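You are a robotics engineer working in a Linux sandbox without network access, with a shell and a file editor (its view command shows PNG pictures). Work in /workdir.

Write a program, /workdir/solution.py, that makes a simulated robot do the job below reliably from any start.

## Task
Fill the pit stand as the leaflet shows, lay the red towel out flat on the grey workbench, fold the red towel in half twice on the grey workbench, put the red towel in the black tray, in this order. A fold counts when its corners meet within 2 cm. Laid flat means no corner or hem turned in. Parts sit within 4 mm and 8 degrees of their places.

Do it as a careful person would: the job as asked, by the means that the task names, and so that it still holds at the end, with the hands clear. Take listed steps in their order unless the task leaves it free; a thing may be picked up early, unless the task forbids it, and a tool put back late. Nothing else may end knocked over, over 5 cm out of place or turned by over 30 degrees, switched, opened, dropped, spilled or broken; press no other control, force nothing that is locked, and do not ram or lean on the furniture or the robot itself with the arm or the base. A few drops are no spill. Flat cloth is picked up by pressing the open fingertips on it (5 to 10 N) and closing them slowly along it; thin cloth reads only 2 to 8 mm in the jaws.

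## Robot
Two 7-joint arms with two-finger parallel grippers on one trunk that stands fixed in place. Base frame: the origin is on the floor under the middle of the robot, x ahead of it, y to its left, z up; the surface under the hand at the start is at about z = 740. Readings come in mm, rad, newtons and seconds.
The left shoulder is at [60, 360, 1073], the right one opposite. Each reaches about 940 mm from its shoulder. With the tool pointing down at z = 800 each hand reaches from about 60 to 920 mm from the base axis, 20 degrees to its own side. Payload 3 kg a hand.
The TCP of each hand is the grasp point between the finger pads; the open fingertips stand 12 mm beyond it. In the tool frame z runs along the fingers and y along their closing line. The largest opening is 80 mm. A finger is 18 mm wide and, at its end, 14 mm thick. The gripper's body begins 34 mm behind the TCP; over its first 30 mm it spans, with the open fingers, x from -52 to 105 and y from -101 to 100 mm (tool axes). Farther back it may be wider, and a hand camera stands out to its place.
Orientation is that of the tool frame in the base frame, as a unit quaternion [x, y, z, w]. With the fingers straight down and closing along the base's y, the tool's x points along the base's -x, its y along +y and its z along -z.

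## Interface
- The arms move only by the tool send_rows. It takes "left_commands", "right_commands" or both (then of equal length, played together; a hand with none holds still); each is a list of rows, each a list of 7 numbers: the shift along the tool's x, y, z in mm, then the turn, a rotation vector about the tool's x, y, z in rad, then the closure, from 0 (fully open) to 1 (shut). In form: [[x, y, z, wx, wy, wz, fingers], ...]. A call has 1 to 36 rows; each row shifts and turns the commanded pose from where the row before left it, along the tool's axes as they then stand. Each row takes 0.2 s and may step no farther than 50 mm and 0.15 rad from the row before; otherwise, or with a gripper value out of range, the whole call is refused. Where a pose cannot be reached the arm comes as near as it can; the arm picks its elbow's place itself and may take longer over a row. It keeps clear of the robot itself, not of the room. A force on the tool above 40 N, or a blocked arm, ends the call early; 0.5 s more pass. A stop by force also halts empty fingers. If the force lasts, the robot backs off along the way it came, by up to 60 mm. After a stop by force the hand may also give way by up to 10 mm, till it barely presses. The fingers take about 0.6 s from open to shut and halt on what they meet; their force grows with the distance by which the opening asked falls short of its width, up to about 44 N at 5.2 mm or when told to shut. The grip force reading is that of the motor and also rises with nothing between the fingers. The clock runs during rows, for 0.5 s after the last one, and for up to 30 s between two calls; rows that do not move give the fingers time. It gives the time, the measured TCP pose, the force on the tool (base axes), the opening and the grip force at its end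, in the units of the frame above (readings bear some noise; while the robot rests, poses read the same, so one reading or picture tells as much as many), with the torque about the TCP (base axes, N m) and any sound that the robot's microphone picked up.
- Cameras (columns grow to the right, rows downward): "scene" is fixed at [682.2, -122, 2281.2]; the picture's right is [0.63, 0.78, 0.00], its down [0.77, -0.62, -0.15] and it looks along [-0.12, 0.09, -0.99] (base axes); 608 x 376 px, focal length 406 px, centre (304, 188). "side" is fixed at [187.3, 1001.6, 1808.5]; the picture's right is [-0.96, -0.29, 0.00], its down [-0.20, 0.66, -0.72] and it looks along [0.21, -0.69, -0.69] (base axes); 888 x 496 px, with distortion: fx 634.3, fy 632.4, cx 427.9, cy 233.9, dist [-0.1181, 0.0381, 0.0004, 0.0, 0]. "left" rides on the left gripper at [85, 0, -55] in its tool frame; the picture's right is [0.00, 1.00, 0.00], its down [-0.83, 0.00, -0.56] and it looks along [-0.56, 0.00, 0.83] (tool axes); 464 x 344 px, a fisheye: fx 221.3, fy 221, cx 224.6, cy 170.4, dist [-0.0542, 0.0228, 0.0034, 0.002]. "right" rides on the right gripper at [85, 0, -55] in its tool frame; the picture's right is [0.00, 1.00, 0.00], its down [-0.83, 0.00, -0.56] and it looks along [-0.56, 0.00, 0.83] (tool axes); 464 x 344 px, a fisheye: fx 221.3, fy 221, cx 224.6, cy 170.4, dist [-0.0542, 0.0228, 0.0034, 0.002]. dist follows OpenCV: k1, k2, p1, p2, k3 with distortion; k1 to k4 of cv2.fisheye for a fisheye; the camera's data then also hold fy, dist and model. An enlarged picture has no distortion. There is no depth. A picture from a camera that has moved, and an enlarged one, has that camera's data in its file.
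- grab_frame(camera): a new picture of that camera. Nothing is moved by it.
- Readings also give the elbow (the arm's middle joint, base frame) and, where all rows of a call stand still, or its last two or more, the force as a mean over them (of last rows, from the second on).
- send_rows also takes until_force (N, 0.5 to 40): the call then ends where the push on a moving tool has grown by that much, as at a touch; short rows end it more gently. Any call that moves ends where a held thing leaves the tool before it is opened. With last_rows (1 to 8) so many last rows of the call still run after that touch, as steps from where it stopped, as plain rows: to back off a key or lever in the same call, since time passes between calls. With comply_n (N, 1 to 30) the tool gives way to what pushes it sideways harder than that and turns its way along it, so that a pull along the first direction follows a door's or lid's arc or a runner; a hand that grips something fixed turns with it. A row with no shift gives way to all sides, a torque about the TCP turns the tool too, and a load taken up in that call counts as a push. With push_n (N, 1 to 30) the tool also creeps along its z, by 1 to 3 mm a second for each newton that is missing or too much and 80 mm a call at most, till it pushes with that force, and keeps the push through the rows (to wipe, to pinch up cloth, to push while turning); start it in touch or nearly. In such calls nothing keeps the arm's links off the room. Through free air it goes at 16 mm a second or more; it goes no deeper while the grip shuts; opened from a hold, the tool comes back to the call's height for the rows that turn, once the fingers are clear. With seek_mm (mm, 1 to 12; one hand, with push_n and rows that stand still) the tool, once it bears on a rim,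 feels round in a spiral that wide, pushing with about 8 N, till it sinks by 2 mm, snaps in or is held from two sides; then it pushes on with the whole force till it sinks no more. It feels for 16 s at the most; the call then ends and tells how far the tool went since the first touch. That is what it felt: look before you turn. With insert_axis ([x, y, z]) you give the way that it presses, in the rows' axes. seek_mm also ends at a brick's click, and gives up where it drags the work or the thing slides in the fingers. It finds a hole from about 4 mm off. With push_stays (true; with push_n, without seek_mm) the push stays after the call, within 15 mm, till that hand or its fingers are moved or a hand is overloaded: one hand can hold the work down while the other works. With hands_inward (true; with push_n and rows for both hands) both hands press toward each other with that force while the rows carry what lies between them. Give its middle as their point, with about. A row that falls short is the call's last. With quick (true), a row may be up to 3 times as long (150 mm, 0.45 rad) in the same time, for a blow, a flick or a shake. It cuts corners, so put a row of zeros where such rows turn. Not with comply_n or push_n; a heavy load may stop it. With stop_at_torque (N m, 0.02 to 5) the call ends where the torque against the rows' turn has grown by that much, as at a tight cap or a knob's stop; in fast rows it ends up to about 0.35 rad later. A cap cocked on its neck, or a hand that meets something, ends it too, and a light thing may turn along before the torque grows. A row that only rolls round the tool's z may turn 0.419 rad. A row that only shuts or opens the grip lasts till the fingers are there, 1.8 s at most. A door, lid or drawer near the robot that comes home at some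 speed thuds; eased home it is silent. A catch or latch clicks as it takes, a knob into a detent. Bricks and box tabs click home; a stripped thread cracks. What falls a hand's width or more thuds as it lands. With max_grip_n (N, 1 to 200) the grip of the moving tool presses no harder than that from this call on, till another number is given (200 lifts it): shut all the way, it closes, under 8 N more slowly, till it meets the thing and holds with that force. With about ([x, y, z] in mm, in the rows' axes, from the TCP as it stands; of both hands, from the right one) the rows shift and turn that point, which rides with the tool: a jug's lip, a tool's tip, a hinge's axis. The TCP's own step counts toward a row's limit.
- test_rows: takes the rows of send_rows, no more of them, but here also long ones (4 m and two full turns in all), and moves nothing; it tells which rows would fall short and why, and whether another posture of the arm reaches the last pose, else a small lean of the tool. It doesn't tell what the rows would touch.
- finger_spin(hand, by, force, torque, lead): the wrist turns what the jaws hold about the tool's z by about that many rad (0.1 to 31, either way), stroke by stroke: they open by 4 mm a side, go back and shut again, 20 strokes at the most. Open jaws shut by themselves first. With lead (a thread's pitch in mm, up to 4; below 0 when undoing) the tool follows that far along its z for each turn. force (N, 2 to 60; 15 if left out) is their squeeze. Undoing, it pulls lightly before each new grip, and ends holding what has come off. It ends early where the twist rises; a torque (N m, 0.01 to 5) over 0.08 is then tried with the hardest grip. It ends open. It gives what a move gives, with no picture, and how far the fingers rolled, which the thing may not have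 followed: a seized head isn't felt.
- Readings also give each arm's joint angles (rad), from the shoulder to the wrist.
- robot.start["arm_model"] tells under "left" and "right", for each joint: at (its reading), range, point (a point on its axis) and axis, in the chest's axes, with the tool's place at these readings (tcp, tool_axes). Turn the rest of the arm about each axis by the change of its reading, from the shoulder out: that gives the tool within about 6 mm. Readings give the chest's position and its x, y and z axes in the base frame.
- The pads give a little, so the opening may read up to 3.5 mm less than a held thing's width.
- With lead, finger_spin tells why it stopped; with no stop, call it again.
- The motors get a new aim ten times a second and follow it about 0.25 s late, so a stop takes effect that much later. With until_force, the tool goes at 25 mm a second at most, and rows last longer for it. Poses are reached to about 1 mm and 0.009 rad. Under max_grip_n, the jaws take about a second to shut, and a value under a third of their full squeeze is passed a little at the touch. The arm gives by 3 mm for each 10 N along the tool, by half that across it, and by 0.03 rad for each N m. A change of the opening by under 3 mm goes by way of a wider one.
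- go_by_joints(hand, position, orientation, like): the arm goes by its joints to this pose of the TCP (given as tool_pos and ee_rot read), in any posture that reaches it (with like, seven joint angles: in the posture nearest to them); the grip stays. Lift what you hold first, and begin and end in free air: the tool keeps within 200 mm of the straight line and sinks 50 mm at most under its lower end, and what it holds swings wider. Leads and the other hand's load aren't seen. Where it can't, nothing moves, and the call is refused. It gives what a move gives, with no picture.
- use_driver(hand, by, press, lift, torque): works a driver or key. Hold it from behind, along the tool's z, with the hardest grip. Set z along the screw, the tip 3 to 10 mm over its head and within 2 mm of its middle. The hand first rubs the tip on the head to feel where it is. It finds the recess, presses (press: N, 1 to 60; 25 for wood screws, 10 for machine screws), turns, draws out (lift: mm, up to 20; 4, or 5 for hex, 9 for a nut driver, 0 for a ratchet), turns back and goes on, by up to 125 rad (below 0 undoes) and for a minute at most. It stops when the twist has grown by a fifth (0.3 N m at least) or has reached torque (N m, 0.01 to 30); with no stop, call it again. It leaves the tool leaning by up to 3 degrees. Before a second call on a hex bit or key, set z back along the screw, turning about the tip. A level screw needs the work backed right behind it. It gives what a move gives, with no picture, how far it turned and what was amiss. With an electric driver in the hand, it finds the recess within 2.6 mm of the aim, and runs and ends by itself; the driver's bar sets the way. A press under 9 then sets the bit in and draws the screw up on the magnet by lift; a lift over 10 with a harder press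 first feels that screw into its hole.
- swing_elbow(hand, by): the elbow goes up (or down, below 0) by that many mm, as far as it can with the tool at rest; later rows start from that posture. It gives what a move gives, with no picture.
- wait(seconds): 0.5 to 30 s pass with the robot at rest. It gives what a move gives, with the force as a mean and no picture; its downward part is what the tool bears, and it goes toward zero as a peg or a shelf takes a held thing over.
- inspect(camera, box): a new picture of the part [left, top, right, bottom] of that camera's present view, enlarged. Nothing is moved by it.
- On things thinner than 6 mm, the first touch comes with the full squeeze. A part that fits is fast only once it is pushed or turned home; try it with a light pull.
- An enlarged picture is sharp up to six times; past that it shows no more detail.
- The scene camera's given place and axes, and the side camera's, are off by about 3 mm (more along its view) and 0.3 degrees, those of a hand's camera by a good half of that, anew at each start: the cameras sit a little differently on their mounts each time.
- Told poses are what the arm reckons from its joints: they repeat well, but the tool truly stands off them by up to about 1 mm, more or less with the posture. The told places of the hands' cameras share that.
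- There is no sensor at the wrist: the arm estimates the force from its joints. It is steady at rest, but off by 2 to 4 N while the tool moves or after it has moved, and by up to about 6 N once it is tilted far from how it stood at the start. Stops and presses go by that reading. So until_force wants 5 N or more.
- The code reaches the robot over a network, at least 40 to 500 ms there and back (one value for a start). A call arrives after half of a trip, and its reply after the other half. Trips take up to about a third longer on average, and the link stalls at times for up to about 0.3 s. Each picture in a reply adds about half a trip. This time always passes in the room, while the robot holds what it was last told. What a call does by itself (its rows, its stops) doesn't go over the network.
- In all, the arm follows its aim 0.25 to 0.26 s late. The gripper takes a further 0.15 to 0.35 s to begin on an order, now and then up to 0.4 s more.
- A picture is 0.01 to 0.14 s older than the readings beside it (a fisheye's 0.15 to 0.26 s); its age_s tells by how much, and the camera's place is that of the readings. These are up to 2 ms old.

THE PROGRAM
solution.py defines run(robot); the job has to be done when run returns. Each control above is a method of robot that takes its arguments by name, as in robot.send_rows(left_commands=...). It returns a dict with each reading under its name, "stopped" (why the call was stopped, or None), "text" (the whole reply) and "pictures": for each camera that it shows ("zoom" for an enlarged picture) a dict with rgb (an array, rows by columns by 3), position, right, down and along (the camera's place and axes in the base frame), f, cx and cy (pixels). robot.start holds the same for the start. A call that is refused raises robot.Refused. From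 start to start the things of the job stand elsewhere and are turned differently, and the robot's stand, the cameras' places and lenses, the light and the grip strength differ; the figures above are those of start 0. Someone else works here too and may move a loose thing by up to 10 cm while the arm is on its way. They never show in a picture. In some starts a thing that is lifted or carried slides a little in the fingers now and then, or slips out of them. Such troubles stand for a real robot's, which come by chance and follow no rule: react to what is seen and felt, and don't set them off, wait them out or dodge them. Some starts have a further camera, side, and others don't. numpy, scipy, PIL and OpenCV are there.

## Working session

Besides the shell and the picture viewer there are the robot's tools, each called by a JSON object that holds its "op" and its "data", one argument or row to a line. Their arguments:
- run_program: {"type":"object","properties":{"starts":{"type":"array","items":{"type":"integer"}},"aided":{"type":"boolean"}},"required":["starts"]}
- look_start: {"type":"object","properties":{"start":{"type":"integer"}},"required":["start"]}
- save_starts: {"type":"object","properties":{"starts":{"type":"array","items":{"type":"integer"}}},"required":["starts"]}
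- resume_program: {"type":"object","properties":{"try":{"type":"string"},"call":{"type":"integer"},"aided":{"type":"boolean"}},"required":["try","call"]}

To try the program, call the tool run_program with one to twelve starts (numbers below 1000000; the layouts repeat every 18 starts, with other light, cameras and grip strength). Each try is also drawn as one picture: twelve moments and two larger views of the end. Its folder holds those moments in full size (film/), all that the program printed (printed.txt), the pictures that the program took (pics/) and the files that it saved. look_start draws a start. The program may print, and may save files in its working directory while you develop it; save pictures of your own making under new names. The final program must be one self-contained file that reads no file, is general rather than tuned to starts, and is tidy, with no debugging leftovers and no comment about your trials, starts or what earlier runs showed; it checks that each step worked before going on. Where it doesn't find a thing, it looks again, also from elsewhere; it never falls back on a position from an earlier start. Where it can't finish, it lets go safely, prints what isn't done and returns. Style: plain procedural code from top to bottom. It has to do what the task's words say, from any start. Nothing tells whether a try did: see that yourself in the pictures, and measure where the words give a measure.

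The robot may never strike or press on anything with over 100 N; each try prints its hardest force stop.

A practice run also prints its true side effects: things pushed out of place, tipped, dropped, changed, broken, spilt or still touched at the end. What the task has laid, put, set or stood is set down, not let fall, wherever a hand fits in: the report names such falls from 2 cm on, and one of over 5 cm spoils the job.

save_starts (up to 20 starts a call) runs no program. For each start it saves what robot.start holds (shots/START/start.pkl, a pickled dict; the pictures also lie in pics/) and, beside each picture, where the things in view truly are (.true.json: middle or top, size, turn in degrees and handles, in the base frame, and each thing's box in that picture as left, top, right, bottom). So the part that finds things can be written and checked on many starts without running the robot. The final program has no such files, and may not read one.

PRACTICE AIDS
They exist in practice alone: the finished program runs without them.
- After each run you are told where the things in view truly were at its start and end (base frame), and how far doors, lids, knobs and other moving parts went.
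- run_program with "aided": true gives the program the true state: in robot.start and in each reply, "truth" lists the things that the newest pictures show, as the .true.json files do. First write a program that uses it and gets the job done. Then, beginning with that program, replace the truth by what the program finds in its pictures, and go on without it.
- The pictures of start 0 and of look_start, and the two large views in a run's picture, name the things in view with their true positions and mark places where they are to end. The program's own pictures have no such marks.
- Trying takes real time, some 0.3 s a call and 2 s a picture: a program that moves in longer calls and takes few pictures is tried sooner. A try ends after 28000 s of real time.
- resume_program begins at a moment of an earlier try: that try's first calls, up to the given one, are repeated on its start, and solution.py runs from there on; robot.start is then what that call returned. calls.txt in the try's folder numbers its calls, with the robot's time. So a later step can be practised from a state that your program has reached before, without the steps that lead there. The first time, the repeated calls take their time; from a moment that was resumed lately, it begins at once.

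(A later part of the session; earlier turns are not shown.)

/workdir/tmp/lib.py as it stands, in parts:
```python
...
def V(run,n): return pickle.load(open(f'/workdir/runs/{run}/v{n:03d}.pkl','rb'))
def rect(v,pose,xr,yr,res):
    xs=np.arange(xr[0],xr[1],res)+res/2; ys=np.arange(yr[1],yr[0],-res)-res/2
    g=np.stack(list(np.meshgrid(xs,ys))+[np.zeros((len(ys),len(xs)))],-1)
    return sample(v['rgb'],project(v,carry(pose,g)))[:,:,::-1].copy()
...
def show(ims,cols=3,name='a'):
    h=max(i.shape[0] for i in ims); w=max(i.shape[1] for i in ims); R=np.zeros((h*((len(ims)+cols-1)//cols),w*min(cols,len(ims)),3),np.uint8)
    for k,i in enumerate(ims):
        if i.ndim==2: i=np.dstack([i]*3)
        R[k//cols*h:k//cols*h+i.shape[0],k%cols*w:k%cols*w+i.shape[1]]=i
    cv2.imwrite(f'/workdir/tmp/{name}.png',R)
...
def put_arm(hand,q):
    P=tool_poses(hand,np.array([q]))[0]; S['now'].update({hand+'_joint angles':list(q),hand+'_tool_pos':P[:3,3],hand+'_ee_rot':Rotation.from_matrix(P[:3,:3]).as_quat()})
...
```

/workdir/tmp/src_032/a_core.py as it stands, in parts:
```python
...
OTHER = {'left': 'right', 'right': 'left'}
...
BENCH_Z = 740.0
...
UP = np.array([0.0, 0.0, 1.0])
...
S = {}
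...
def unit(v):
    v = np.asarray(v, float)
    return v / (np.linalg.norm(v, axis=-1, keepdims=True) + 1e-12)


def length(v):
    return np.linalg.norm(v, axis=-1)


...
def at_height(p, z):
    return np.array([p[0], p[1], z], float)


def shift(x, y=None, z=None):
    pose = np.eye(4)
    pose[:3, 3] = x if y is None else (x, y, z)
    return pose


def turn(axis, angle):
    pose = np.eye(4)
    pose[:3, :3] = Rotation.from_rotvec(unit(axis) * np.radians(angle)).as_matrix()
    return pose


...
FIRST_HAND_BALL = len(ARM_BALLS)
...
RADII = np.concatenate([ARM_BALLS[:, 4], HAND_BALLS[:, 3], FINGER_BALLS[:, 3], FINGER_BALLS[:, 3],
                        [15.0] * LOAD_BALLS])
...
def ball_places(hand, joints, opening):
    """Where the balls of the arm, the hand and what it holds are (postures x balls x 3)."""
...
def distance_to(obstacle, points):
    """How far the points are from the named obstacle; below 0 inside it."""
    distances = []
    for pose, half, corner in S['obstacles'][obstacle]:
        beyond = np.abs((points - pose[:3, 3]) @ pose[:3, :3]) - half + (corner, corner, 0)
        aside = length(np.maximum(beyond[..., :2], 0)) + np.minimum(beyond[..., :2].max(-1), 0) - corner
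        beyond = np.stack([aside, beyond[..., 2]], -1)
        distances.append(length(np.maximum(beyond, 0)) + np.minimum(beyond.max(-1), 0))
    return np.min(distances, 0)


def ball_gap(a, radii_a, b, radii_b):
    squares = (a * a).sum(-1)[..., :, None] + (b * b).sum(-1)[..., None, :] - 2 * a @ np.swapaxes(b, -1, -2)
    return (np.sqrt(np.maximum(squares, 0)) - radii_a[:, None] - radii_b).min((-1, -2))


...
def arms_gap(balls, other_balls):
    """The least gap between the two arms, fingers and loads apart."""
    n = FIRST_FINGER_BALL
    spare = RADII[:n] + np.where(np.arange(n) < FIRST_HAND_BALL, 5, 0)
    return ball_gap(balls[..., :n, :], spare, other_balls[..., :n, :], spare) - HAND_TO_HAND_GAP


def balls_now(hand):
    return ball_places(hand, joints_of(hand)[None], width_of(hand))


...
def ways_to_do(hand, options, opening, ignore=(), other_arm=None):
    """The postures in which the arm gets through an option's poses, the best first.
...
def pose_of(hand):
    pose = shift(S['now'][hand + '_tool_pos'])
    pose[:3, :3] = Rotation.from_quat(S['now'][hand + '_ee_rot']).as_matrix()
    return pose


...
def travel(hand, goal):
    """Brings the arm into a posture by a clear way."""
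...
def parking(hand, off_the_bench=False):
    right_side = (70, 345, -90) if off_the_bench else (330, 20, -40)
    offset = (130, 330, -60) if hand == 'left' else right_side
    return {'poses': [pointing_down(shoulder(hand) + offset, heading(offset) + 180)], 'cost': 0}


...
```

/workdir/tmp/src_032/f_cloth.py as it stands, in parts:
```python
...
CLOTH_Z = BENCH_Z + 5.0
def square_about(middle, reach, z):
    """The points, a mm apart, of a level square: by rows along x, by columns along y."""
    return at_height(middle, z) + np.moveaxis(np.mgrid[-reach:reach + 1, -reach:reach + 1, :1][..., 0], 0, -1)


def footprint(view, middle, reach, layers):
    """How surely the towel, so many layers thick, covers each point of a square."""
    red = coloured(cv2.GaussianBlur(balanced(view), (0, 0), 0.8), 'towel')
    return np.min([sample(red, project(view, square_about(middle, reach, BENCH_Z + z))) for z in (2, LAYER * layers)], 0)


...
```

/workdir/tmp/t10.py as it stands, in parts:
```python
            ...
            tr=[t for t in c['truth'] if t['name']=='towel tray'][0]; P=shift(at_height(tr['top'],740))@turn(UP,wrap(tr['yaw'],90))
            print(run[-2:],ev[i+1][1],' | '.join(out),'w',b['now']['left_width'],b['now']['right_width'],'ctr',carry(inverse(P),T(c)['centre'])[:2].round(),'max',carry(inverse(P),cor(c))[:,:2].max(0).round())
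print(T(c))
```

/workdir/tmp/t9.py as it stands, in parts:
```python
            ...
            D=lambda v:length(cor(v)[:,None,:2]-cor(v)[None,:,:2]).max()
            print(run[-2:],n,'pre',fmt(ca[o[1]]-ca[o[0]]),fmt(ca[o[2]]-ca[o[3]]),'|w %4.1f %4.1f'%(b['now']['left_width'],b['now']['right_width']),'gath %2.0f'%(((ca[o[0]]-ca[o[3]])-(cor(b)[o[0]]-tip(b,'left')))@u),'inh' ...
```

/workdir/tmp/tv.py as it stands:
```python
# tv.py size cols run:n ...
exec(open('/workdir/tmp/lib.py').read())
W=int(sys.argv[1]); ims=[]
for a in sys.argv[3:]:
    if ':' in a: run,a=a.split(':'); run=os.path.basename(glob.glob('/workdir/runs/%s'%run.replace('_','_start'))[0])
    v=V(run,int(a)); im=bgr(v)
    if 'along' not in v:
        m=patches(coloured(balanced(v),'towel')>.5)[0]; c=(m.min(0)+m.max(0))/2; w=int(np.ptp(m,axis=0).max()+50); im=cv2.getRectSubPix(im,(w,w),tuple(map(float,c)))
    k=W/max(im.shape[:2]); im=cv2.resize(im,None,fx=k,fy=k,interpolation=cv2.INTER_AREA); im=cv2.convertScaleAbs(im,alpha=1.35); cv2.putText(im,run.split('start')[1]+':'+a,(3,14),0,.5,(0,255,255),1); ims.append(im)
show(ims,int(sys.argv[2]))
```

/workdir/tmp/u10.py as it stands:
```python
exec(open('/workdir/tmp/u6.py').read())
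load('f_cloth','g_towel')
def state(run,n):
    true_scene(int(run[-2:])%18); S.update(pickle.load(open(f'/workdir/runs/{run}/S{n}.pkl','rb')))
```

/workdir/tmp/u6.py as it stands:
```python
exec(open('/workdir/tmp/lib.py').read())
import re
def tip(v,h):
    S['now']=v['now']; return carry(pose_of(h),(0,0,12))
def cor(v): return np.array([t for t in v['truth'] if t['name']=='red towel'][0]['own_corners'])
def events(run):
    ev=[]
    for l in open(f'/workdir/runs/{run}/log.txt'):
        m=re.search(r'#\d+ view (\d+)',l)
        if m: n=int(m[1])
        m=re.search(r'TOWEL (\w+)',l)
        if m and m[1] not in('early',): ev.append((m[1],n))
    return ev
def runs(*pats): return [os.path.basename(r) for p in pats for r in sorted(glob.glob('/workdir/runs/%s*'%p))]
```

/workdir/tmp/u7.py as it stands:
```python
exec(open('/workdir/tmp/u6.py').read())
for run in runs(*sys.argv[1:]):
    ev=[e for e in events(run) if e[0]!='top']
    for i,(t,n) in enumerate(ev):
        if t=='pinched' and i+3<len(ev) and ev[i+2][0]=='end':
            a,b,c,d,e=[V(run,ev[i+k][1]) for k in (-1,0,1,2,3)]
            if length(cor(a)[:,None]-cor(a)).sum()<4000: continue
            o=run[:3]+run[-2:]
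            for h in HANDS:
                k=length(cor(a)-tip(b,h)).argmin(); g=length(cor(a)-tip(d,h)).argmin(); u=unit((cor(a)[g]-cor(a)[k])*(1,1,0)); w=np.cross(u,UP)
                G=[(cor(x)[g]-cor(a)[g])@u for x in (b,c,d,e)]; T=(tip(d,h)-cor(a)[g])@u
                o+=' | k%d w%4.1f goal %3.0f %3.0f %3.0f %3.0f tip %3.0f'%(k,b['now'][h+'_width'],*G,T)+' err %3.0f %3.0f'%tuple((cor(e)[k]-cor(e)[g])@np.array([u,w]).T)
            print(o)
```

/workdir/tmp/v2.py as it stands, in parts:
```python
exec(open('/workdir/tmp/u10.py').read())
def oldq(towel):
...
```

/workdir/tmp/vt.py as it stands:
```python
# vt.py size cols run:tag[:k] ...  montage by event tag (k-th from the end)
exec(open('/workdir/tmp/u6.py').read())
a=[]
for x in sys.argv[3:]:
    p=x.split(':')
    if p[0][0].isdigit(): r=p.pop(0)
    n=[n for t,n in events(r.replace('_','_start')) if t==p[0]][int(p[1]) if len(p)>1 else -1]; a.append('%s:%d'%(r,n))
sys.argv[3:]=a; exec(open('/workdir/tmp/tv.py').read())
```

View /workdir/tmp/a.png

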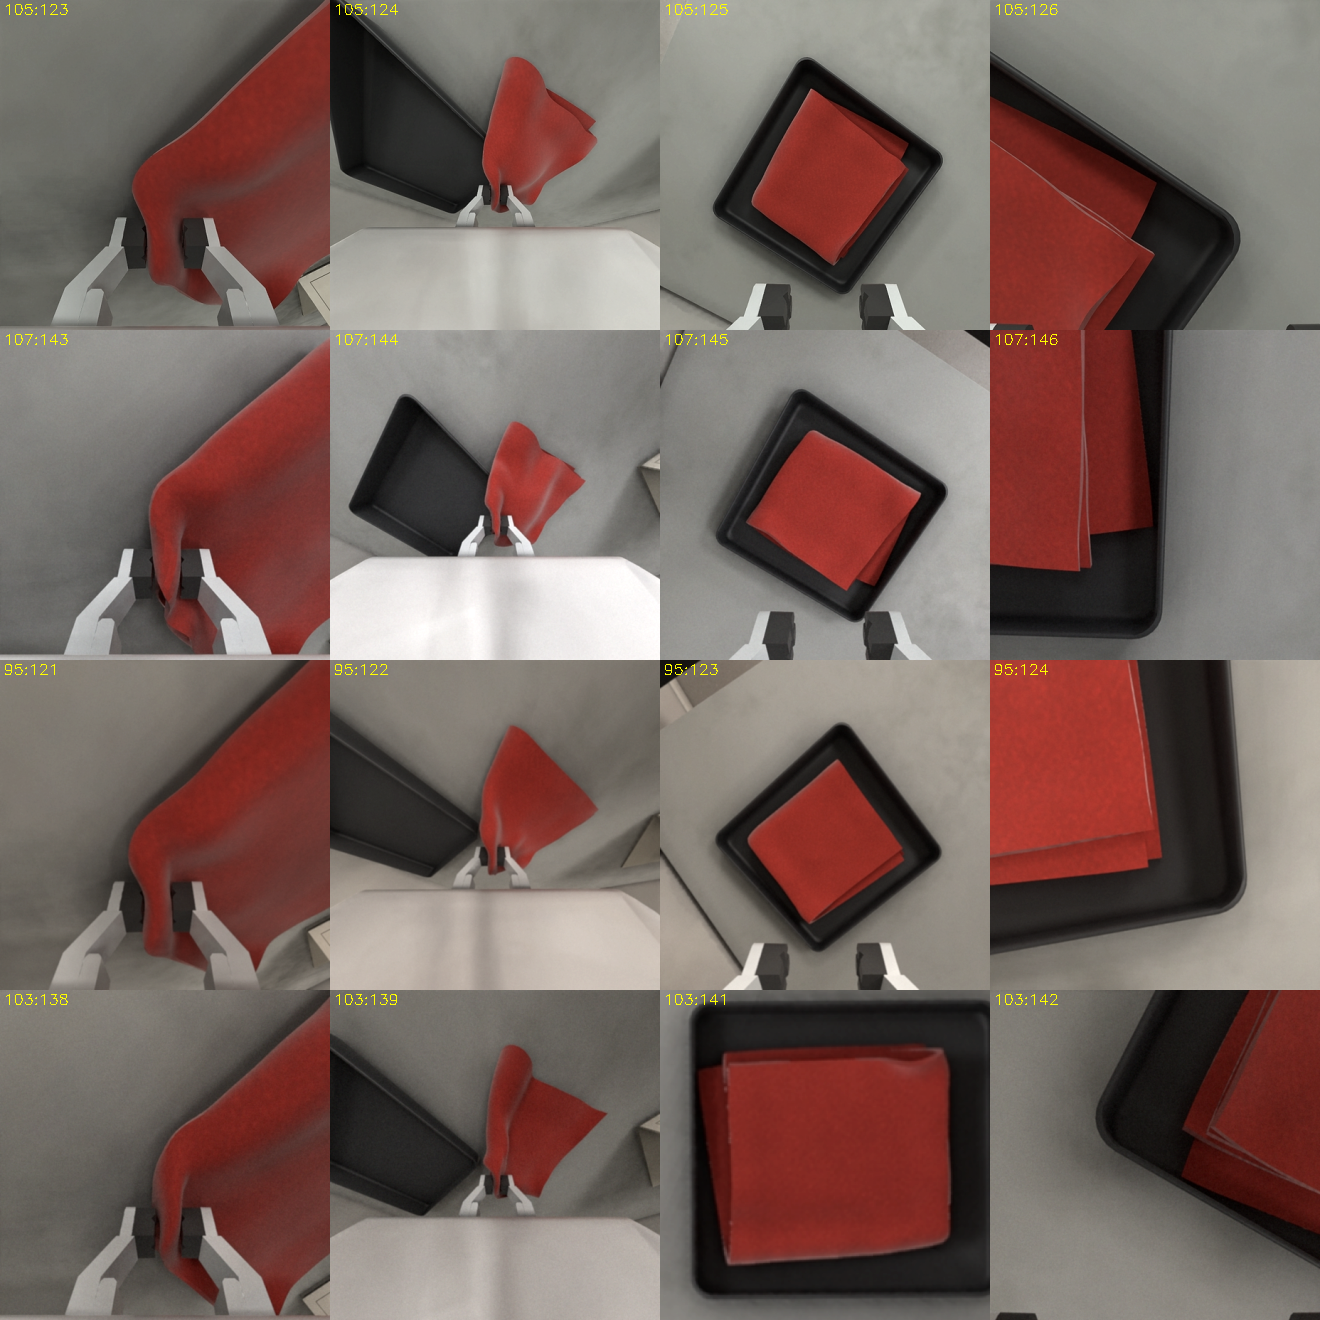

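```bash
cd /workdir; export OMP_NUM_THREADS=1; sed -i "s/if e\[0\]!='top'\]/if e[0] in('seen','pinched','mid','end')]/; s/o=run\[:3\]+run\[-2:\]/o='%3s'%run.split('start')[1]/; s/<4000/<3700/" tmp/u7.py; timeout 250 python3 tmp/u7.py 032; sed -i "s/print(run\[-2:\],n,/print('%3s'%run.split('start')[1],/" tmp/t9.py; timeout 250 python3 tmp/t9.py 032
```

```text
100 | k2 w 6.3 goal -15 -17 -13 -13 tip -43 err  -1  15 | k1 w10.3 goal -29 -28  -2   0 tip -57 err  -6  12
103 | k2 w 4.9 goal -16 -16 -12 -11 tip -41 err   1  14 | k1 w 4.2 goal   0   0   8   7 tip -29 err -23   9
103 | k0 w 4.8 goal -12 -12  -7  -7 tip -38 err   1  17 | k3 w 6.2 goal -18 -21 -11 -11 tip -48 err  -7   5
104 | k2 w 5.4 goal -16 -17 -16 -16 tip -44 err   6  23 | k1 w 4.5 goal -27 -28 -14 -13 tip -56 err -13  15
104 | k2 w 6.4 goal -16 -16 -12 -12 tip -44 err   2  12 | k3 w 5.4 goal -18 -18  -7  -7 tip -47 err -13  10
105 | k2 w 5.2 goal -18 -18 -15 -14 tip -43 err   0  12 | k1 w 4.7 goal -25 -25  -6  -6 tip -53 err -12  10
105 | k0 w 5.0 goal -14 -13 -12 -13 tip -37 err   8  12 | k3 w 5.2 goal -23 -26 -15 -15 tip -53 err  -5  10
107 | k2 w 5.2 goal -15 -16 -12 -12 tip -39 err   2  17 | k1 w 4.5 goal -26 -25  -4  -3 tip -48 err -16  12
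107 | k3 w 6.5 goal -13 -15 -11 -11 tip -41 err  -1  17 | k0 w 5.8 goal -16 -16  -3  -3 tip -42 err -11   8
 90 | k2 w 5.1 goal -18 -19 -16 -14 tip -41 err   1  10 | k1 w 4.5 goal -24 -25 -12 -11 tip -52 err  -5   8
 91 | k2 w 5.3 goal -15 -15  -5  -5 tip -38 err  -3  11 | k1 w 4.1 goal  -0  -0   8   8 tip -29 err -25   6
 91 | k0 w 6.2 goal -14 -13  -5  -4 tip -37 err  -1  11 | k1 w 4.8 goal  -8  -8   1   1 tip -33 err  -4  10
 93 | k2 w 5.0 goal -16 -16 -14 -14 tip -39 err   6  17 | k1 w 4.7 goal -24 -26 -11  -9 tip -55 err -13   6
 93 | k0 w 6.2 goal -12 -12  -7  -6 tip -35 err   6  15 | k3 w 6.2 goal -18 -19 -10 -10 tip -48 err  -8   9
 95 | k2 w 6.6 goal -15 -15  -8  -6 tip -38 err  -5   6 | k1 w 5.8 goal -14 -14  -6  -7 tip -42 err  -8   6
 95 | k2 w 5.3 goal -16 -16  -9  -8 tip -39 err  -1   6 | k1 w 6.1 goal -13 -14  -7  -7 tip -44 err  -4   8
 96 | k2 w 6.0 goal -17 -17 -12 -12 tip -39 err  -2  20 | k1 w 3.4 goal  -0  -1   9   6 tip -33 err -29   8
 96 | k1 w 5.8 goal -18 -18 -17 -17 tip -42 err   9  12 | k0 w 4.8 goal  -9 -10  -1  -1 tip -38 err  -9   9
 97 | k2 w 5.3 goal -17 -17 -12 -12 tip -42 err  -1  17 | k1 w 4.6 goal -24 -24  -5  -4 tip -52 err -17   9
 97 | k3 w 9.7 goal -10 -10  -5  -5 tip -35 err   1  21 | k2 w 5.4 goal -18 -18 -10 -10 tip -46 err  -8   3
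 98 | k1 w 6.3 goal -15 -15 -10 -10 tip -40 err  -0  16 | k0 w 4.4 goal -13 -13  -4  -6 tip -37 err -12   8
 98 | k2 w 5.5 goal -17 -16  -9  -9 tip -40 err   1  17 | k3 w 7.0 goal -13 -16  -7  -7 tip -43 err  -6   9
100 pre  12, -7  15, -2 |w  6.7  6.5 gath 34 inh  -0, 19  -3, 12 |tip -25,-10 end  12, -7 -24,  9 -26,  1 |post  11, -7   9,  5   5,  1 D 13 104
103 pre   7,-24  14, -0 |w 13.1 12.8 gath 31 inh  -5, 17  -2, 12 |tip -16,-20 end  12,-23 -17, -5 -117,-109 |post  12,-23   5,  3 -120,-108 D 167 210
103 pre   5, -7  17,  1 |w  9.7  6.2 gath 33 inh   1, 18  -3, 12 |tip -32,-16 end   7, -5 -30,  2 -33, -3 |post   7, -5  -3,  3  -1, -1 D 13 13
104 pre  15,-13  23,  6 |w  4.8  7.0 gath 34 inh  -1, 19  -1,  8 |tip  -8,-22 end  19,-12  -8, -3  -9,-14 |post  17,-12   6, -0   1,-15 D 21 21
104 pre  10,-13  12,  2 |w  6.1  6.7 gath 32 inh  -2, 18  -2, 11 |tip -28,-15 end   5, -7 -28,  3 -30, -5 |post   6, -6   2, -0 -17, -3 D 23 23
105 pre   9,-13  12, -0 |w  7.6 11.0 gath 31 inh  -0, 21  -4, 15 |tip -18,-22 end  10,-11 -17, -1 -19, -7 |post   9,-10  11,  0   6, -4 D 14 83
105 pre  10, -5  12,  8 |w  8.8  9.2 gath 30 inh   2, 23  -4, 11 |tip -28,-13 end  10, -6 -26, 10 -30, -1 |post  10, -6   7,  9   2,  3 D 15 15
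107 pre -12, 16  17,  1 |w  5.2 11.0 gath 28 inh  -1, 16  -3, 11 |tip -28, -5 end -15, 15 -28, 11 -30,  6 |post -16, 14  -8, 13  -7, 10 D 21 313
107 pre   8,-11  17, -2 |w  7.2  9.2 gath 33 inh  -1, 14  -2, 11 |tip -32,-12 end  10, -9 -30,  1 -33, -2 |post  10, -9   1,  5   2, -0 D 17 17
 90 pre   8, -5  10,  1 |w  6.3 11.1 gath 31 inh  -2, 20  -4, 12 |tip -25,-15 end   7, -3 -24,  5 -26, -4 |post   6, -3   6,  9  -4,  2 D 12 12
 91 pre   4,-25  11, -4 |w  6.5  6.2 gath 27 inh  -1, 15  -4, 13 |tip -27,-23 end   9,-26 -26, -8 -28,-11 |post   9,-26  -0, -5  -6, -6 D 27 27
 91 pre  10, -4  11, -2 |w  8.4 13.7 gath 29 inh   0, 20  -4,  9 |tip -27,-13 end  10, -4 -25,  7 -29, -5 |post  10, -5   4,  7   3,  7 D 14 14
 93 pre   6,-13  18,  5 |w  5.9  6.5 gath 30 inh  -1, 13  -4,  3 |tip -30,-14 end   9,-15 -30, -1 -31,-11 |post  10,-15 -10,  2  -5, -1 D 26 78
 93 pre   9, -8 -15, -6 |w  6.5  7.8 gath 16 inh  -4,  7  -1, 14 |tip -25,-17 end   9, -7 -27,-11 -25, -4 |post  11, -6  28,-15  25,-14 D 32 32
 95 pre   6, -8   6, -5 |w  6.0  6.6 gath 31 inh  -4, 14  -4, 10 |tip -27,-20 end   7, -9 -26, -7 -28,-11 |post   7, -9   9,  1  -2, -2 D 11 84
 95 pre   8, -4   6, -1 |w  5.8  6.5 gath 30 inh  -3, 15  -4, 12 |tip -26,-18 end   6, -3 -26, -4 -28, -7 |post   7, -2  10,  7  -3,  9 D 15 15
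 96 pre   5,-30  19, -4 |w  6.0 13.2 gath 24 inh   0, 12  -3,  9 |tip -32,-17 end   9,-31 -31, -5 -33, -7 |post   9,-31  -8, -9  -6, -6 D 33 106
 96 pre   9, -9  12,  8 |w  4.8  5.8 gath 34 inh  -2, 12   0, 11 |tip -32,-18 end   4, -5 -30, -6 -30, -8 |post   5, -5   3, -3 -15,-17 D 24 24
 97 pre   8,-17  17, -2 |w  5.5 10.6 gath 30 inh  -1, 19  -4, 13 |tip -27,-17 end   9,-18 -25,  2 -26, -4 |post  10,-18  -3,  2  -2,  1 D 24 24
 97 pre   3, -8  21,  1 |w  7.0 13.6 gath 32 inh   1, 15  -2, 14 |tip -27,-12 end   4, -4 -23,  4 -28,  3 |post   4, -4   3,  3   9,  3 D 9 9
 98 pre   8,-12  16, -1 |w  7.0 12.6 gath 33 inh  -1, 15  -2, 11 |tip -29,-12 end   9,-14 -28,  3 -32,  0 |post  10,-14   2,  8  -1,  6 D 24 59
 98 pre   9, -5  17,  1 |w  8.9 14.1 gath 32 inh  -1, 21  -3, 18 |tip -27,-13 end   9, -3 -26,  7 -30,  4 |post  10, -2   3, 10   0,  8 D 14 14
```

```bash
cd /workdir; export OMP_NUM_THREADS=1; python3 tmp/vt.py 250 6 032_97:goal_left:0 crease_left:0 after_left:0 goal_right:0 crease_right:0 after_right:0 032_104:goal_left:0 crease_left:0 after_left:0 goal_right:0 crease_right:0 after_right:0 032_104:goal_left:3 crease_left:3 after_left:3 goal_right:3 crease_right:3 after_right:3  032_93:goal_left:3 crease_left:3 after_left:3 goal_right:3 crease_right:3 after_right:3 032_103:goal_left:1 crease_left:1 after_left:1 goal_right:1 crease_right:1 after_right:1
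```

```text
(no output)
```

View /workdir/tmp/a.png

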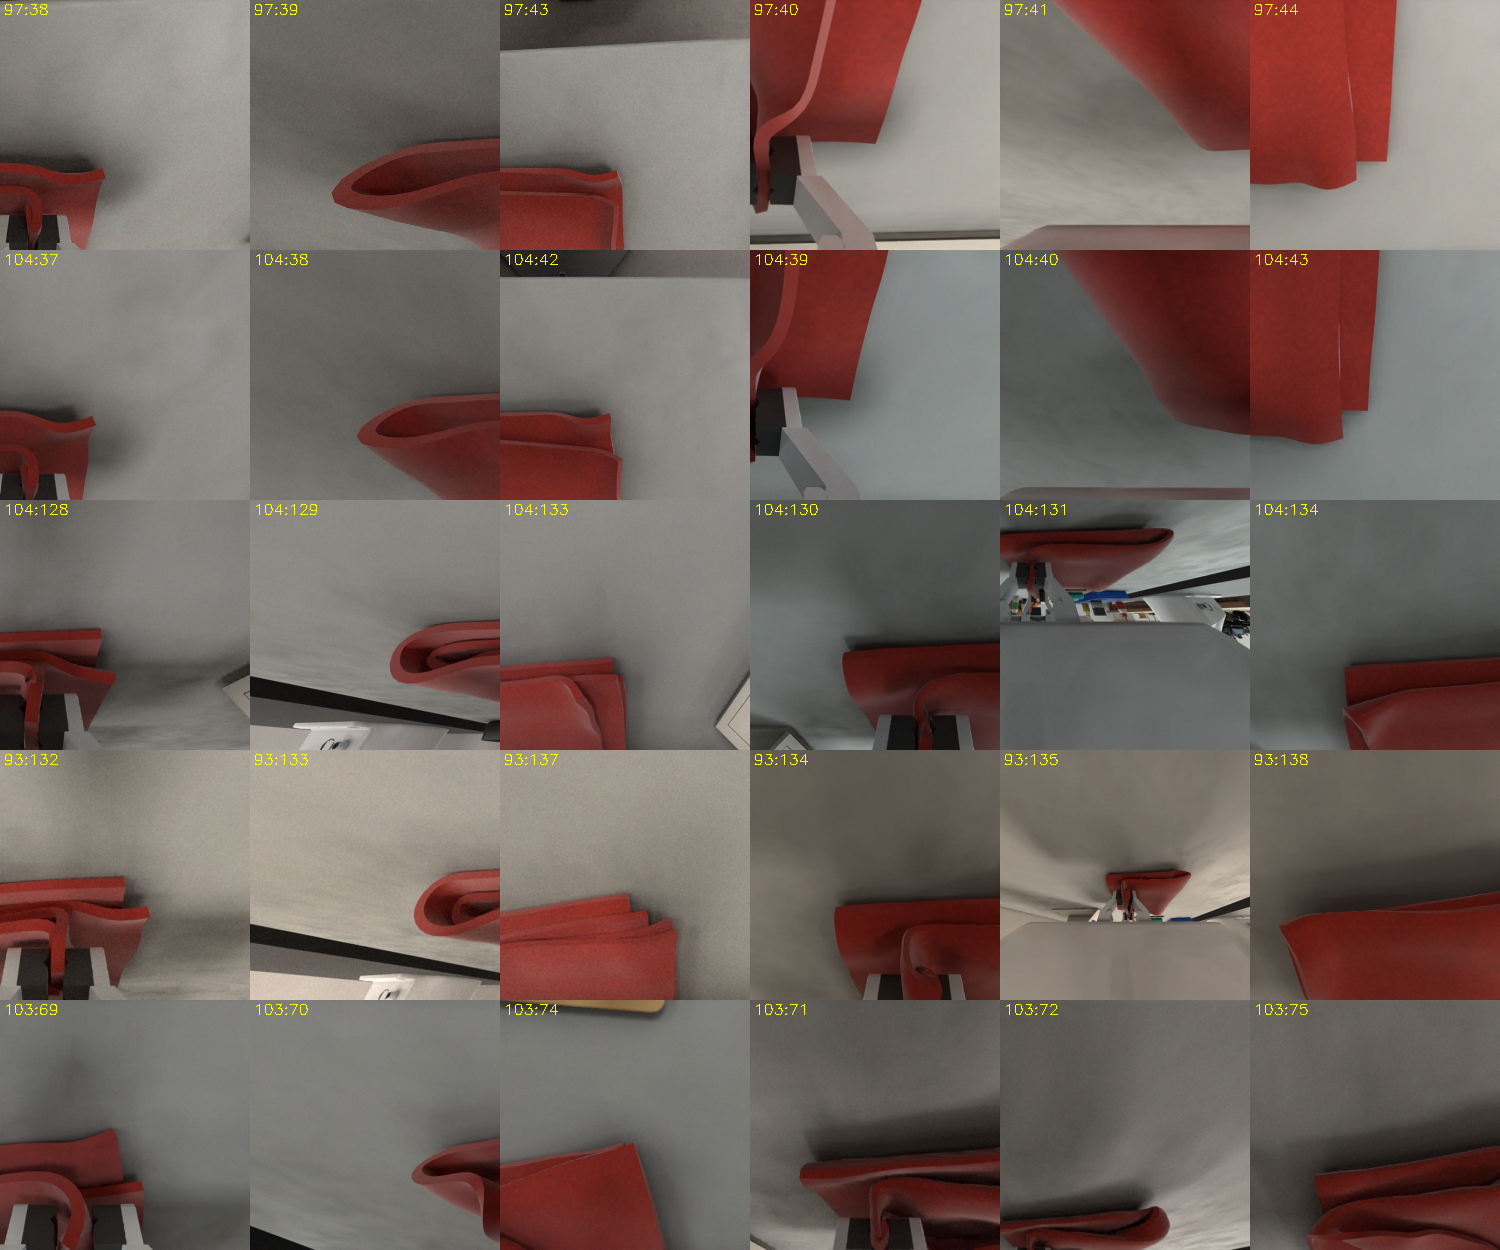

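```bash
cd /workdir; export OMP_NUM_THREADS=1; tmp/lg 032_start90 470 530 'view\|corner\|share\|size' | sed 's/np.float64//g' | cut -c1-190 | head -12; tail -3 runs/032_start90/joints.txt; tail -2 runs/032_start100/joints.txt; tmp/lg 032_start104 540 700 'view\|corner\|share\|size\|pairs\|STEP' | cut -c1-160 | head -22; grep -B3 "row 16" runs/032_start107/log.txt | cut -c1-250 | head -5
```

```text
74 482.2 #280 corner left [ 1 -1 0] misfit 0.003
75 482.2 #281 corner right [0 3 0] misfit 0.006
76 484.6 #283 corner left [ 2 -3 0] misfit 0.008
77 484.6 #284 corner right [2 1 0] misfit 0.019
77 491.1 #285 pinched [('left', (90, 16), (764.6), 6.9), ('right', (-90, 22), (766.1), 0.0)]
77 498.5 #287 pinched [('right', (-90, 22), (764.9), 3.6)]
77 503.8 #289 >> send_rows stopped in row 4 (left hand): touch
77 509.1 #290 pinched widths 4.8 2.7
77 515.2 #292 STEP
77 523.0 #296 TROUBLE the right arm has no clear way
77 523.0 #296 STEP
77 523.0 #296 TROUBLE the right arm has no clear way
294 517.8 send [-0.11, 0.04, 1.04, 2.46, 0.28, 0.45, -0.88] [364, -60, 950] 24.6 0 [-1.96, 0.36, 2.34, 2.98, 0.35, 0.29, -1.51] [360, -188, 892] 22.5 2
295 520.4 go_b [-0.6, -0.24, 0.47, 2.61, 0.12, 0.68, -0.42] [492, 426, 973] 24.6 0 [-1.96, 0.36, 2.33, 2.98, 0.35, 0.28, -1.51] [361, -188, 892] 22.5 4
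296 523.0 go_b [-1.2, -0.53, 0.01, 2.75, 0.01, 0.92, -0.01] [190, 690, 1013] 24.6 1 [-1.96, 0.36, 2.33, 2.98, 0.35, 0.29, -1.51] [361, -188, 892] 22.5 4
378 600.1 go_b [-0.35, -0.37, 0.26, 2.73, 0.28, 0.67, -0.44] [462, 397, 984] 23.6 1 [0.82, -0.29, -0.36, 2.81, 0.5, 0.77, -1.57] [338, -154, 921] 24.5 4
379 602.5 go_b [-1.2, -0.53, -0.0, 2.75, 0.0, 0.92, -0.01] [190, 690, 1013] 23.6 0 [0.82, -0.29, -0.35, 2.81, 0.5, 0.77, -1.57] [337, -154, 921] 24.5 2
 549.0 #300 STEP
 557.2 #305 TROUBLE the right arm has no clear way
 558.9 #306 STEP
76 563.8 #314 TOWEL seen 0.23 top 801.0 [[355, 34, 744], [402, -63, 743], [391, -54, 743], [387, -85, 742]] [ 14. 27. 31. 95. 108. 123.]
76 563.8 #314 size [144.1 186.7] short 40
76 563.8 #314 tray share scene 0.7614788701493637 [0. 0.1 0. ]
76 563.8 #314 pairs [((8.5), ([355, 32]), ([244, -91])), ((9.5), ([244, -91]), ([429, -47])), ((10.5), ([429, -47]), ([244, -91]))]
76 563.8 #314 spread 1
77 576.4 #319 corner left [ 0 -3 0] misfit 0.004
78 576.4 #320 corner right [5 2 0] misfit 0.015
79 580.0 #322 corner left [1 1 0] misfit 0.003
80 580.0 #323 corner right [ 0 -3 0] misfit 0.038
80 586.3 #324 pinched [('left', (-90, 8), (755.9), 6.4), ('right', (90, 22), (759.4), 10.6)]
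80 601.3 #327 >> send_rows the right forearm leant on something, up to 12 N
80 601.3 #327 pinched widths 6.1 6.1
80 609.2 #329 STEP
81 628.3 #344 TOWEL seen 0.27 top 794.0 [[328, 112, 744], [376, -10, 742], [361, -112, 743], [388, -110, 743]] [ 27. 101. 103. 131. 226. 230.]
81 628.3 #344 size [121. 310.6] short 45
81 628.3 #344 tray share scene 0.7761451676334322 [-0. 0. 0.]
81 628.3 #344 pairs [((6.8), ([327, 111]), ([ 315, -197])), ((11.0), ([420, 61]), ([ 315, -197])), ((11.8), ([327, 111]), ([ 432, -105]))]
81 628.3 #344 spread 1
82 642.6 #349 corner left [-1 -1 0] misfit 0.003
 466.5 #322 corner right [ 0 -1  0] misfit 0.003
 473.1 #323 pinched [('left', (90, -24), np.float64(761.0), 3.0), ('right', (90, -8), np.float64(757.2), 0.0)]
 480.3 #325 pinched [('right', (90, -8), np.float64(757.1), 4.8)]
 484.0 #326   >> send_rows stopped in row 16 (left hand): the held thing left the tool; the commanded pose is now the measured one
 484.0 #326 TROUBLE stopped in row 16 (left hand): the held thing left the tool; the commanded pose is now the measured one
```

```bash
cd /workdir; export OMP_NUM_THREADS=1; cat > tmp/v4.py <<'E'
exec(open('/workdir/tmp/u6.py').read())
ims=[];C=int(sys.argv[1])
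for run in sys.argv[2:]:
    run=run.replace('_','_start'); ev=events(run); i=[k for k,e in enumerate(ev) if e[0]=='end'][1]; row=[]
    for t,n in ev[i:]:
        if t=='pinched': break
        if t=='seen':
            v=V(run,n); T=[t for t in v['truth'] if t['name']=='red towel'][0]; c=np.array(T['centre'])
            im=rect(v,shift(at_height(c,745))@turn(UP,-90),(-240,240),(-240,240),3.2); im=cv2.convertScaleAbs(im,alpha=1.3)
            for k,p in enumerate(cor(v)-c): cv2.putText(im,str(k),(int(72-p[1]/3.2),int(78-p[0]/3.2)),0,.35,(0,255,255),1)
            row.append(im)
    row=row[1:C+1]; cv2.putText(row[0],run.split('start')[1],(2,12),0,.4,(255,255,0),1); ims+=row+[row[0]*0]*(C-len(row))
show(ims,C)
E
python3 tmp/v4.py 10 032_{100,103,104,105,107,90,91,93,95,96,97,98}
```

```text
(no output)
```

View /workdir/tmp/a.png

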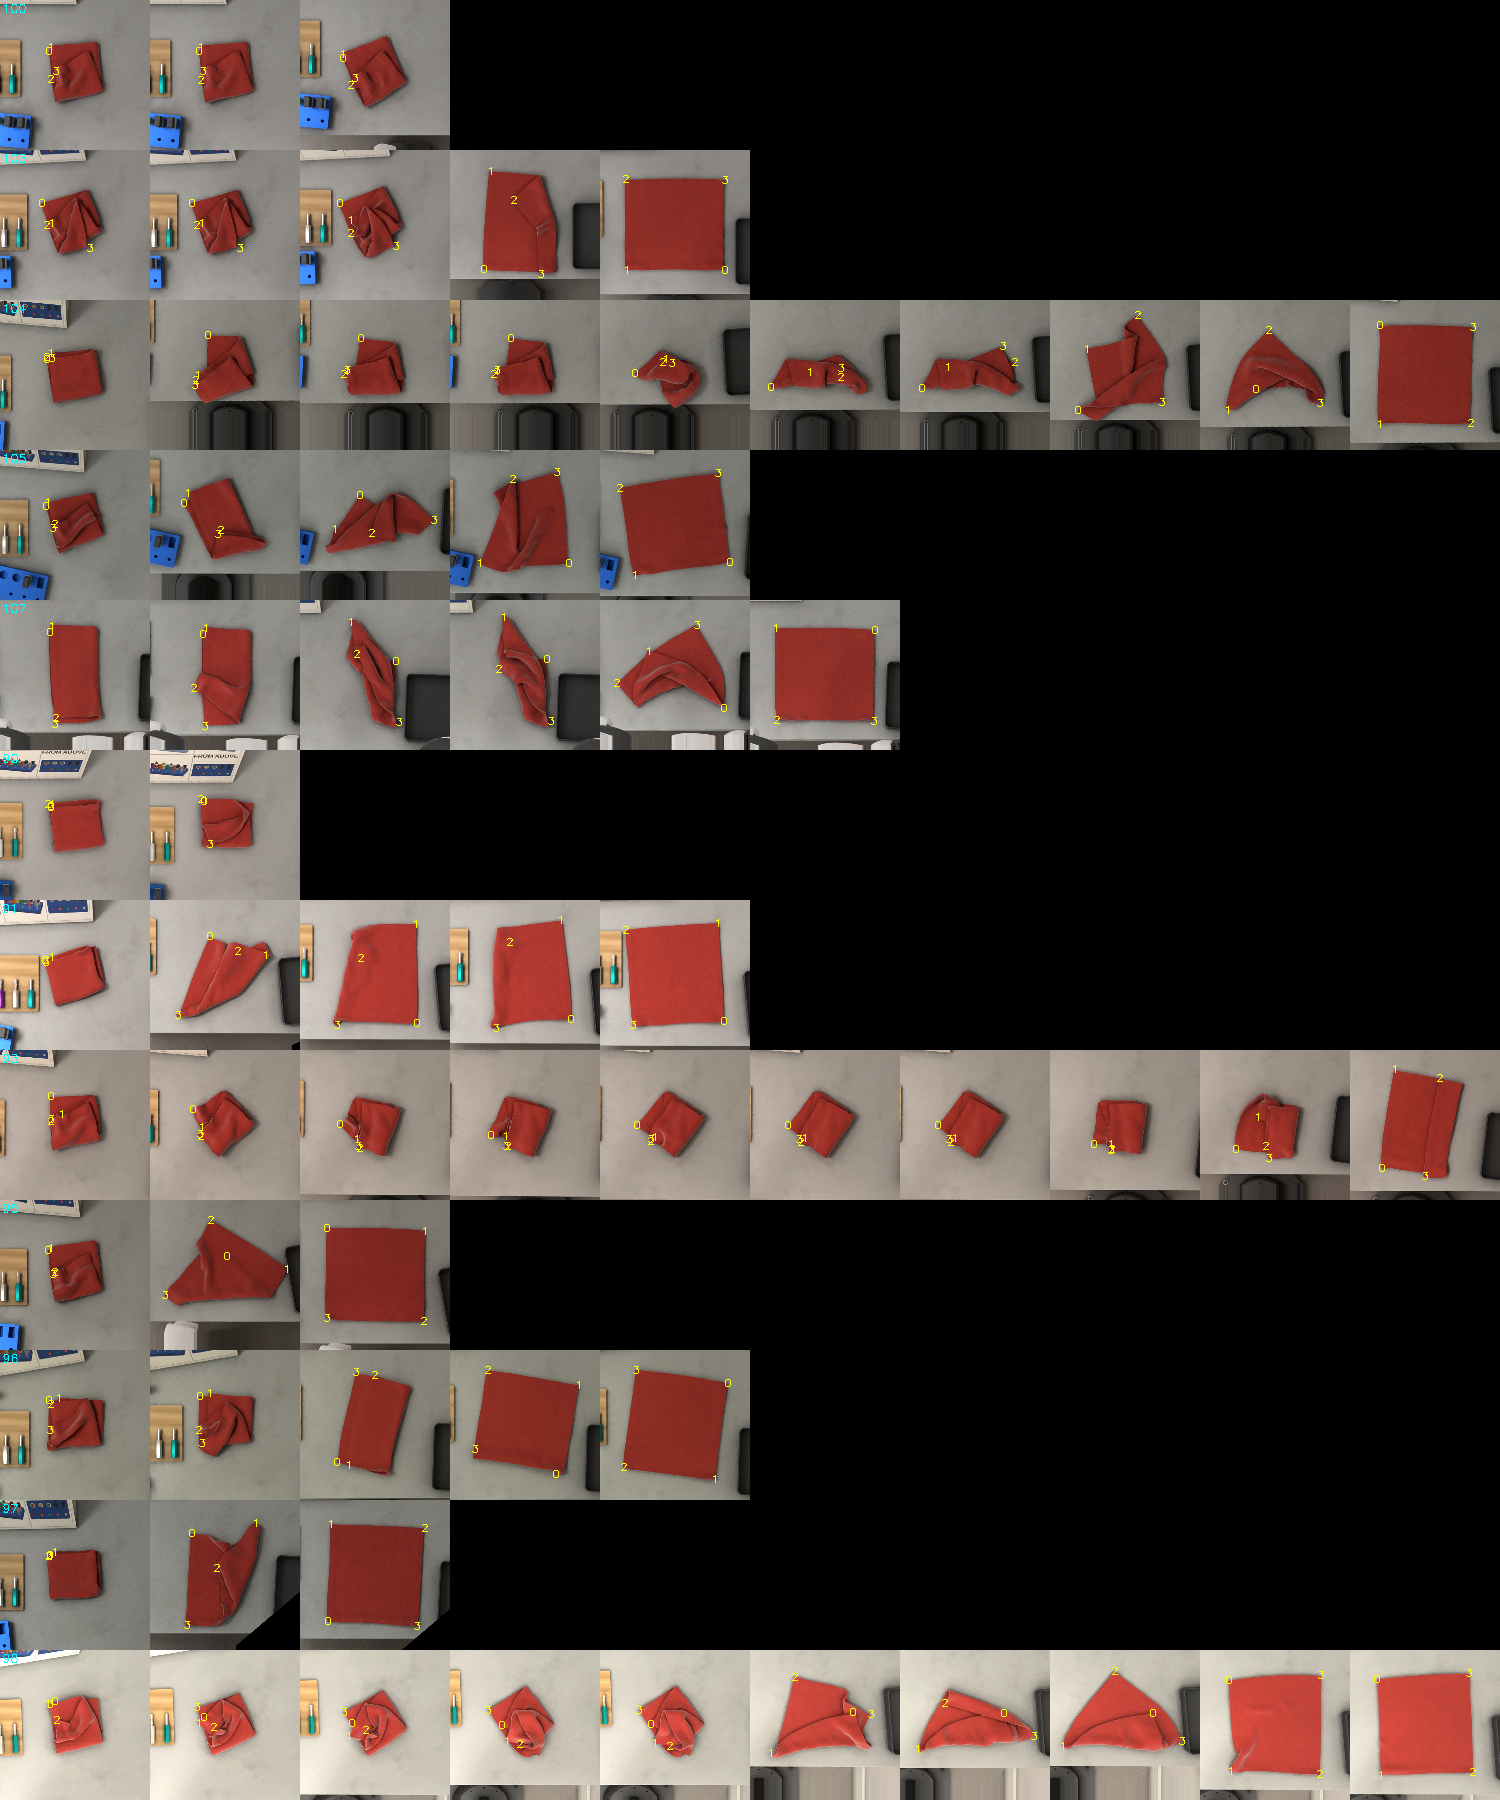

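```bash
cd /workdir; export OMP_NUM_THREADS=1; sed -i "s/true_scene(int(run\[-2:\])%18)/true_scene(int(run.split('start')[1])%18)/" tmp/u10.py; cat > tmp/v5.py <<'E'
exec(open('/workdir/tmp/u10.py').read())
def parts(hand,*st):
    joints = np.concatenate([np.linspace(a, b, 25) for a, b in zip(st, st[1:])]); balls = ball_places(hand, joints[2:-2], 24)
    spare = (RADII + np.where(np.arange(len(RADII)) < FIRST_HAND_BALL, 10, 0))
    d={n:(distance_to(n, balls[:, 7:]) - spare[7:]).min() for n in S['obstacles']}; d['self']=ball_gap(balls[:, :7], RADII[:7], balls[:, 16:], spare[16:]).min() - 20
    d['arms']=arms_gap(balls, balls_now(OTHER[hand])).min(); lowest = (balls[:, FIRST_HAND_BALL:, 2] - RADII[FIRST_HAND_BALL:]).min(1)
    d['sag']= lowest.min() - min(lowest[0] - 20, lowest[-1] - 20, BENCH_Z + 100)
    return {k:round(v) for k,v in d.items() if v<25}
go_through=lambda h,st: print('OK',len(st),parts(h,*st))
for run,q in (('032_start90',[-1.96, 0.36, 2.33, 2.98, 0.35, 0.29, -1.51]),('032_start100',[0.82, -0.29, -0.35, 2.81, 0.5, 0.77, -1.57])):
    state(run,max(int(os.path.basename(f)[1:-4]) for f in glob.glob('/workdir/runs/%s/S*.pkl'%run))); put_arm('right',q); put_arm('left',[-1.2, -0.53, 0.01, 2.75, 0.01, 0.92, -0.01]); S['now']['right_width']=24
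    ws=ways_to_do('right',[parking('right',True)],24,(),balls_now('left')); g=ws[0]['joints'][0]; print(len(ws),g,parts('right',q,q),parts('right',g,g),parts('right',q,g))
    t=time.time()
    try: travel('right',g)
    except Trouble as e: print(e)
    print(time.time()-t)
E
python3 tmp/v5.py; grep -A8 "^28[6-9] " runs/032_start90/joints.txt | cut -d']' -f3- | head -8; grep  "^32[4-8] " runs/032_start104/joints.txt | cut -c1-230
```

```text
7 [ 1.37 -0.48  0.    2.8   0.    0.82 -0.  ] {} {} {'sag': -33}
the right arm has no clear way
0.7869811058044434
2 [ 0.17 -1.17  1.17  2.71  1.04  1.37 -0.79] {'bench': 2} {} {'bench': -9}
the right arm has no clear way
0.8372750282287598
 6.9 7 [-0.07, 0.79, 0.45, 1.92, 0.14, 0.37, -1.37] [653, -104, 770] 35.7 2
 6.9 7 [-0.06, 0.81, 0.44, 1.91, 0.13, 0.36, -1.37] [652, -100, 765] 3.6 8
 5.1 1 [-0.31, 0.32, 0.58, 1.83, 0.22, 0.6, -1.59] [742, -185, 1080] 2.7 2
 4.8 2 [-0.33, 0.32, 0.58, 1.84, 0.23, 0.6, -1.62] [742, -191, 1080] 2.7 5
 4.8 21 [-0.57, 0.6, 0.94, 2.78, 0.68, -0.17, -1.99] [382, -188, 757] 2.7 9
 24.3 2 [-0.58, 0.6, 0.95, 2.79, 0.67, -0.18, -1.99] [381, -188, 758] 22.2 1
 24.6 1 [-1.15, 0.3, 1.6, 2.92, 0.72, 0.08, -1.86] [361, -188, 834] 22.5 4
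 24.6 1 [-1.15, 0.3, 1.6, 2.92, 0.72, 0.08, -1.86] [361, -188, 834] 22.5 3
324 586.3 send [0.21, 0.56, 0.46, 2.47, -0.81, 0.13, -0.86] [357, 6, 756] 6.4 7 [-0.52, -1.03, 2.14, 2.74, 2.27, 0.54, -1.03] [268, -96, 759] 10.6 7
325 591.8 send [-0.18, 0.5, 0.81, 1.65, -0.59, 0.79, -0.76] [705, 15, 1082] 6.1 1 [-0.55, 0.43, 0.98, 1.88, -0.18, 0.54, -1.21] [711, -102, 1080] 5.1 1
326 595.9 send [-0.41, 0.38, 0.89, 1.82, -0.47, 0.71, -0.91] [703, 94, 1086] 6.1 0 [-0.81, 0.37, 1.11, 1.96, -0.05, 0.56, -1.42] [709, -185, 1085] 5.1 1
327 601.3 send [-0.3, 0.57, 0.77, 2.61, -0.54, 0.31, -0.6] [348, 94, 760] 6.1 2 [-0.54, 0.55, 0.8, 2.91, 0.02, -0.25, -1.43] [351, -182, 762] 6.1 12
328 605.3 send [-0.31, 0.56, 0.78, 2.62, -0.54, 0.32, -0.61] [347, 94, 761] 25.6 5 [-0.55, 0.54, 0.81, 2.92, 0.01, -0.25, -1.42] [351, -182, 764] 25.9 1
```

```bash
cd /workdir; export OMP_NUM_THREADS=1; cat > tmp/v6.py <<'E'
exec(open('/workdir/tmp/u10.py').read())
def reach(view,goal,onward,layers):
    red=ndimage.binary_opening(footprint(view,goal,36,layers)>.5); P=square_about(goal,36,CLOTH_Z)-goal
    return (P@onward)[red&(length(P)<36)].max(initial=-36)
R={1:[],2:[]}
for run in runs(*sys.argv[1:]):
    ev=events(run)
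    for i,(t,n) in enumerate(ev):
        if t=='goal_left':
            a=V(run,[m for t,m in ev[:i] if t=='seen'][-1]); L=1 if length(cor(a)[:,None]-cor(a)).sum()>3700 else 2; o=[]
            for h,j,k in (('left',0,5),('right',2,6))[:3-L]:
                v,w=V(run,ev[i+j][1]),V(run,ev[i+k][1]); T=tip(v,h); u=unit(pose_of(h)[:3,1]*(1,1,0)); u*=np.sign(u[2-L])
                near=length(cor(v)-T)<70; low=[q for q in range(4) if length(cor(a)[q]-T)<90]; up=[q for q in range(4) if near[q] and q not in low]
                g=at_height(T+28*u,CLOTH_Z); r0,r1=reach(v,g,u,L),reach(w,g,u,2*L); t0=((cor(v)[low]-g)@u).max(); t1=((cor(w)[near]-g)@u).max()
                o+=[t0+28,r0-t0,(cor(w)[up]@u).max()-(cor(w)[low]@u).max(),r1-r0]
            R[L].append(o)
for L in R: print(np.array(R[L]).T.round().astype(int))
E
python3 tmp/v6.py 032
```

```text
[[ 30  30  31  28  32  29  25  27  30  25  33  32  25  28  31  30  26  25  30  30  30  31]
 [  7   7   2   5   2   5   7  10   5   5  10   5  10   7   5   4  12   8   7   3   5   3]
 [ -1   1   1   6   2   0   8   1  -1   1  -3  -1   5   6  -5  -1  -2   9  -1   1   0   1]
 [  0   1   1   2  -1   0   0   1   0   3  -1   1  -2   1   0  -1   0   1  -1  -1   0   0]
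 [ 55  37  37  42  40  47  39  45  39  40  37  34  43  38  36  37  42  37  47  36  33  35]
 [  1  -1   2   1  -1   0   2   5   1   2   0   4   1   0   0   0  -3  -1   0   2   2   2]
 [ -6 -23  -7 -13 -13 -12  -5 -16 -11  -5 -25  -4 -13  -8  -8  -4 -29  -9 -17  -8 -12  -6]
 [ -1  -1   0   0   0  -1   0  -2  -1  -1  -1  -2   0   0  -1  -1  -2  -2   0   0  -3  -1]]
[[ 37  28  39  27  33  28  38  28  41  32  36  37  39  34  34  32  42  35  35  31  39  36]
 [  2   5   5   4   7   5   2   6   2   6   5   1  11   8   8   8  -2   7   6   3   1   4]
 [ -2  -7  -8 -11  -4   2  -4  -7  -8   0 -10  -6 -15  18   2   3 -15  -2 -12   5  -8  -6]
 [ -1   5  -1   2  -1   4  -1   0  -1   2   0  -2  -4  15   2   9   2   1  -3   3   1  -3]]
```

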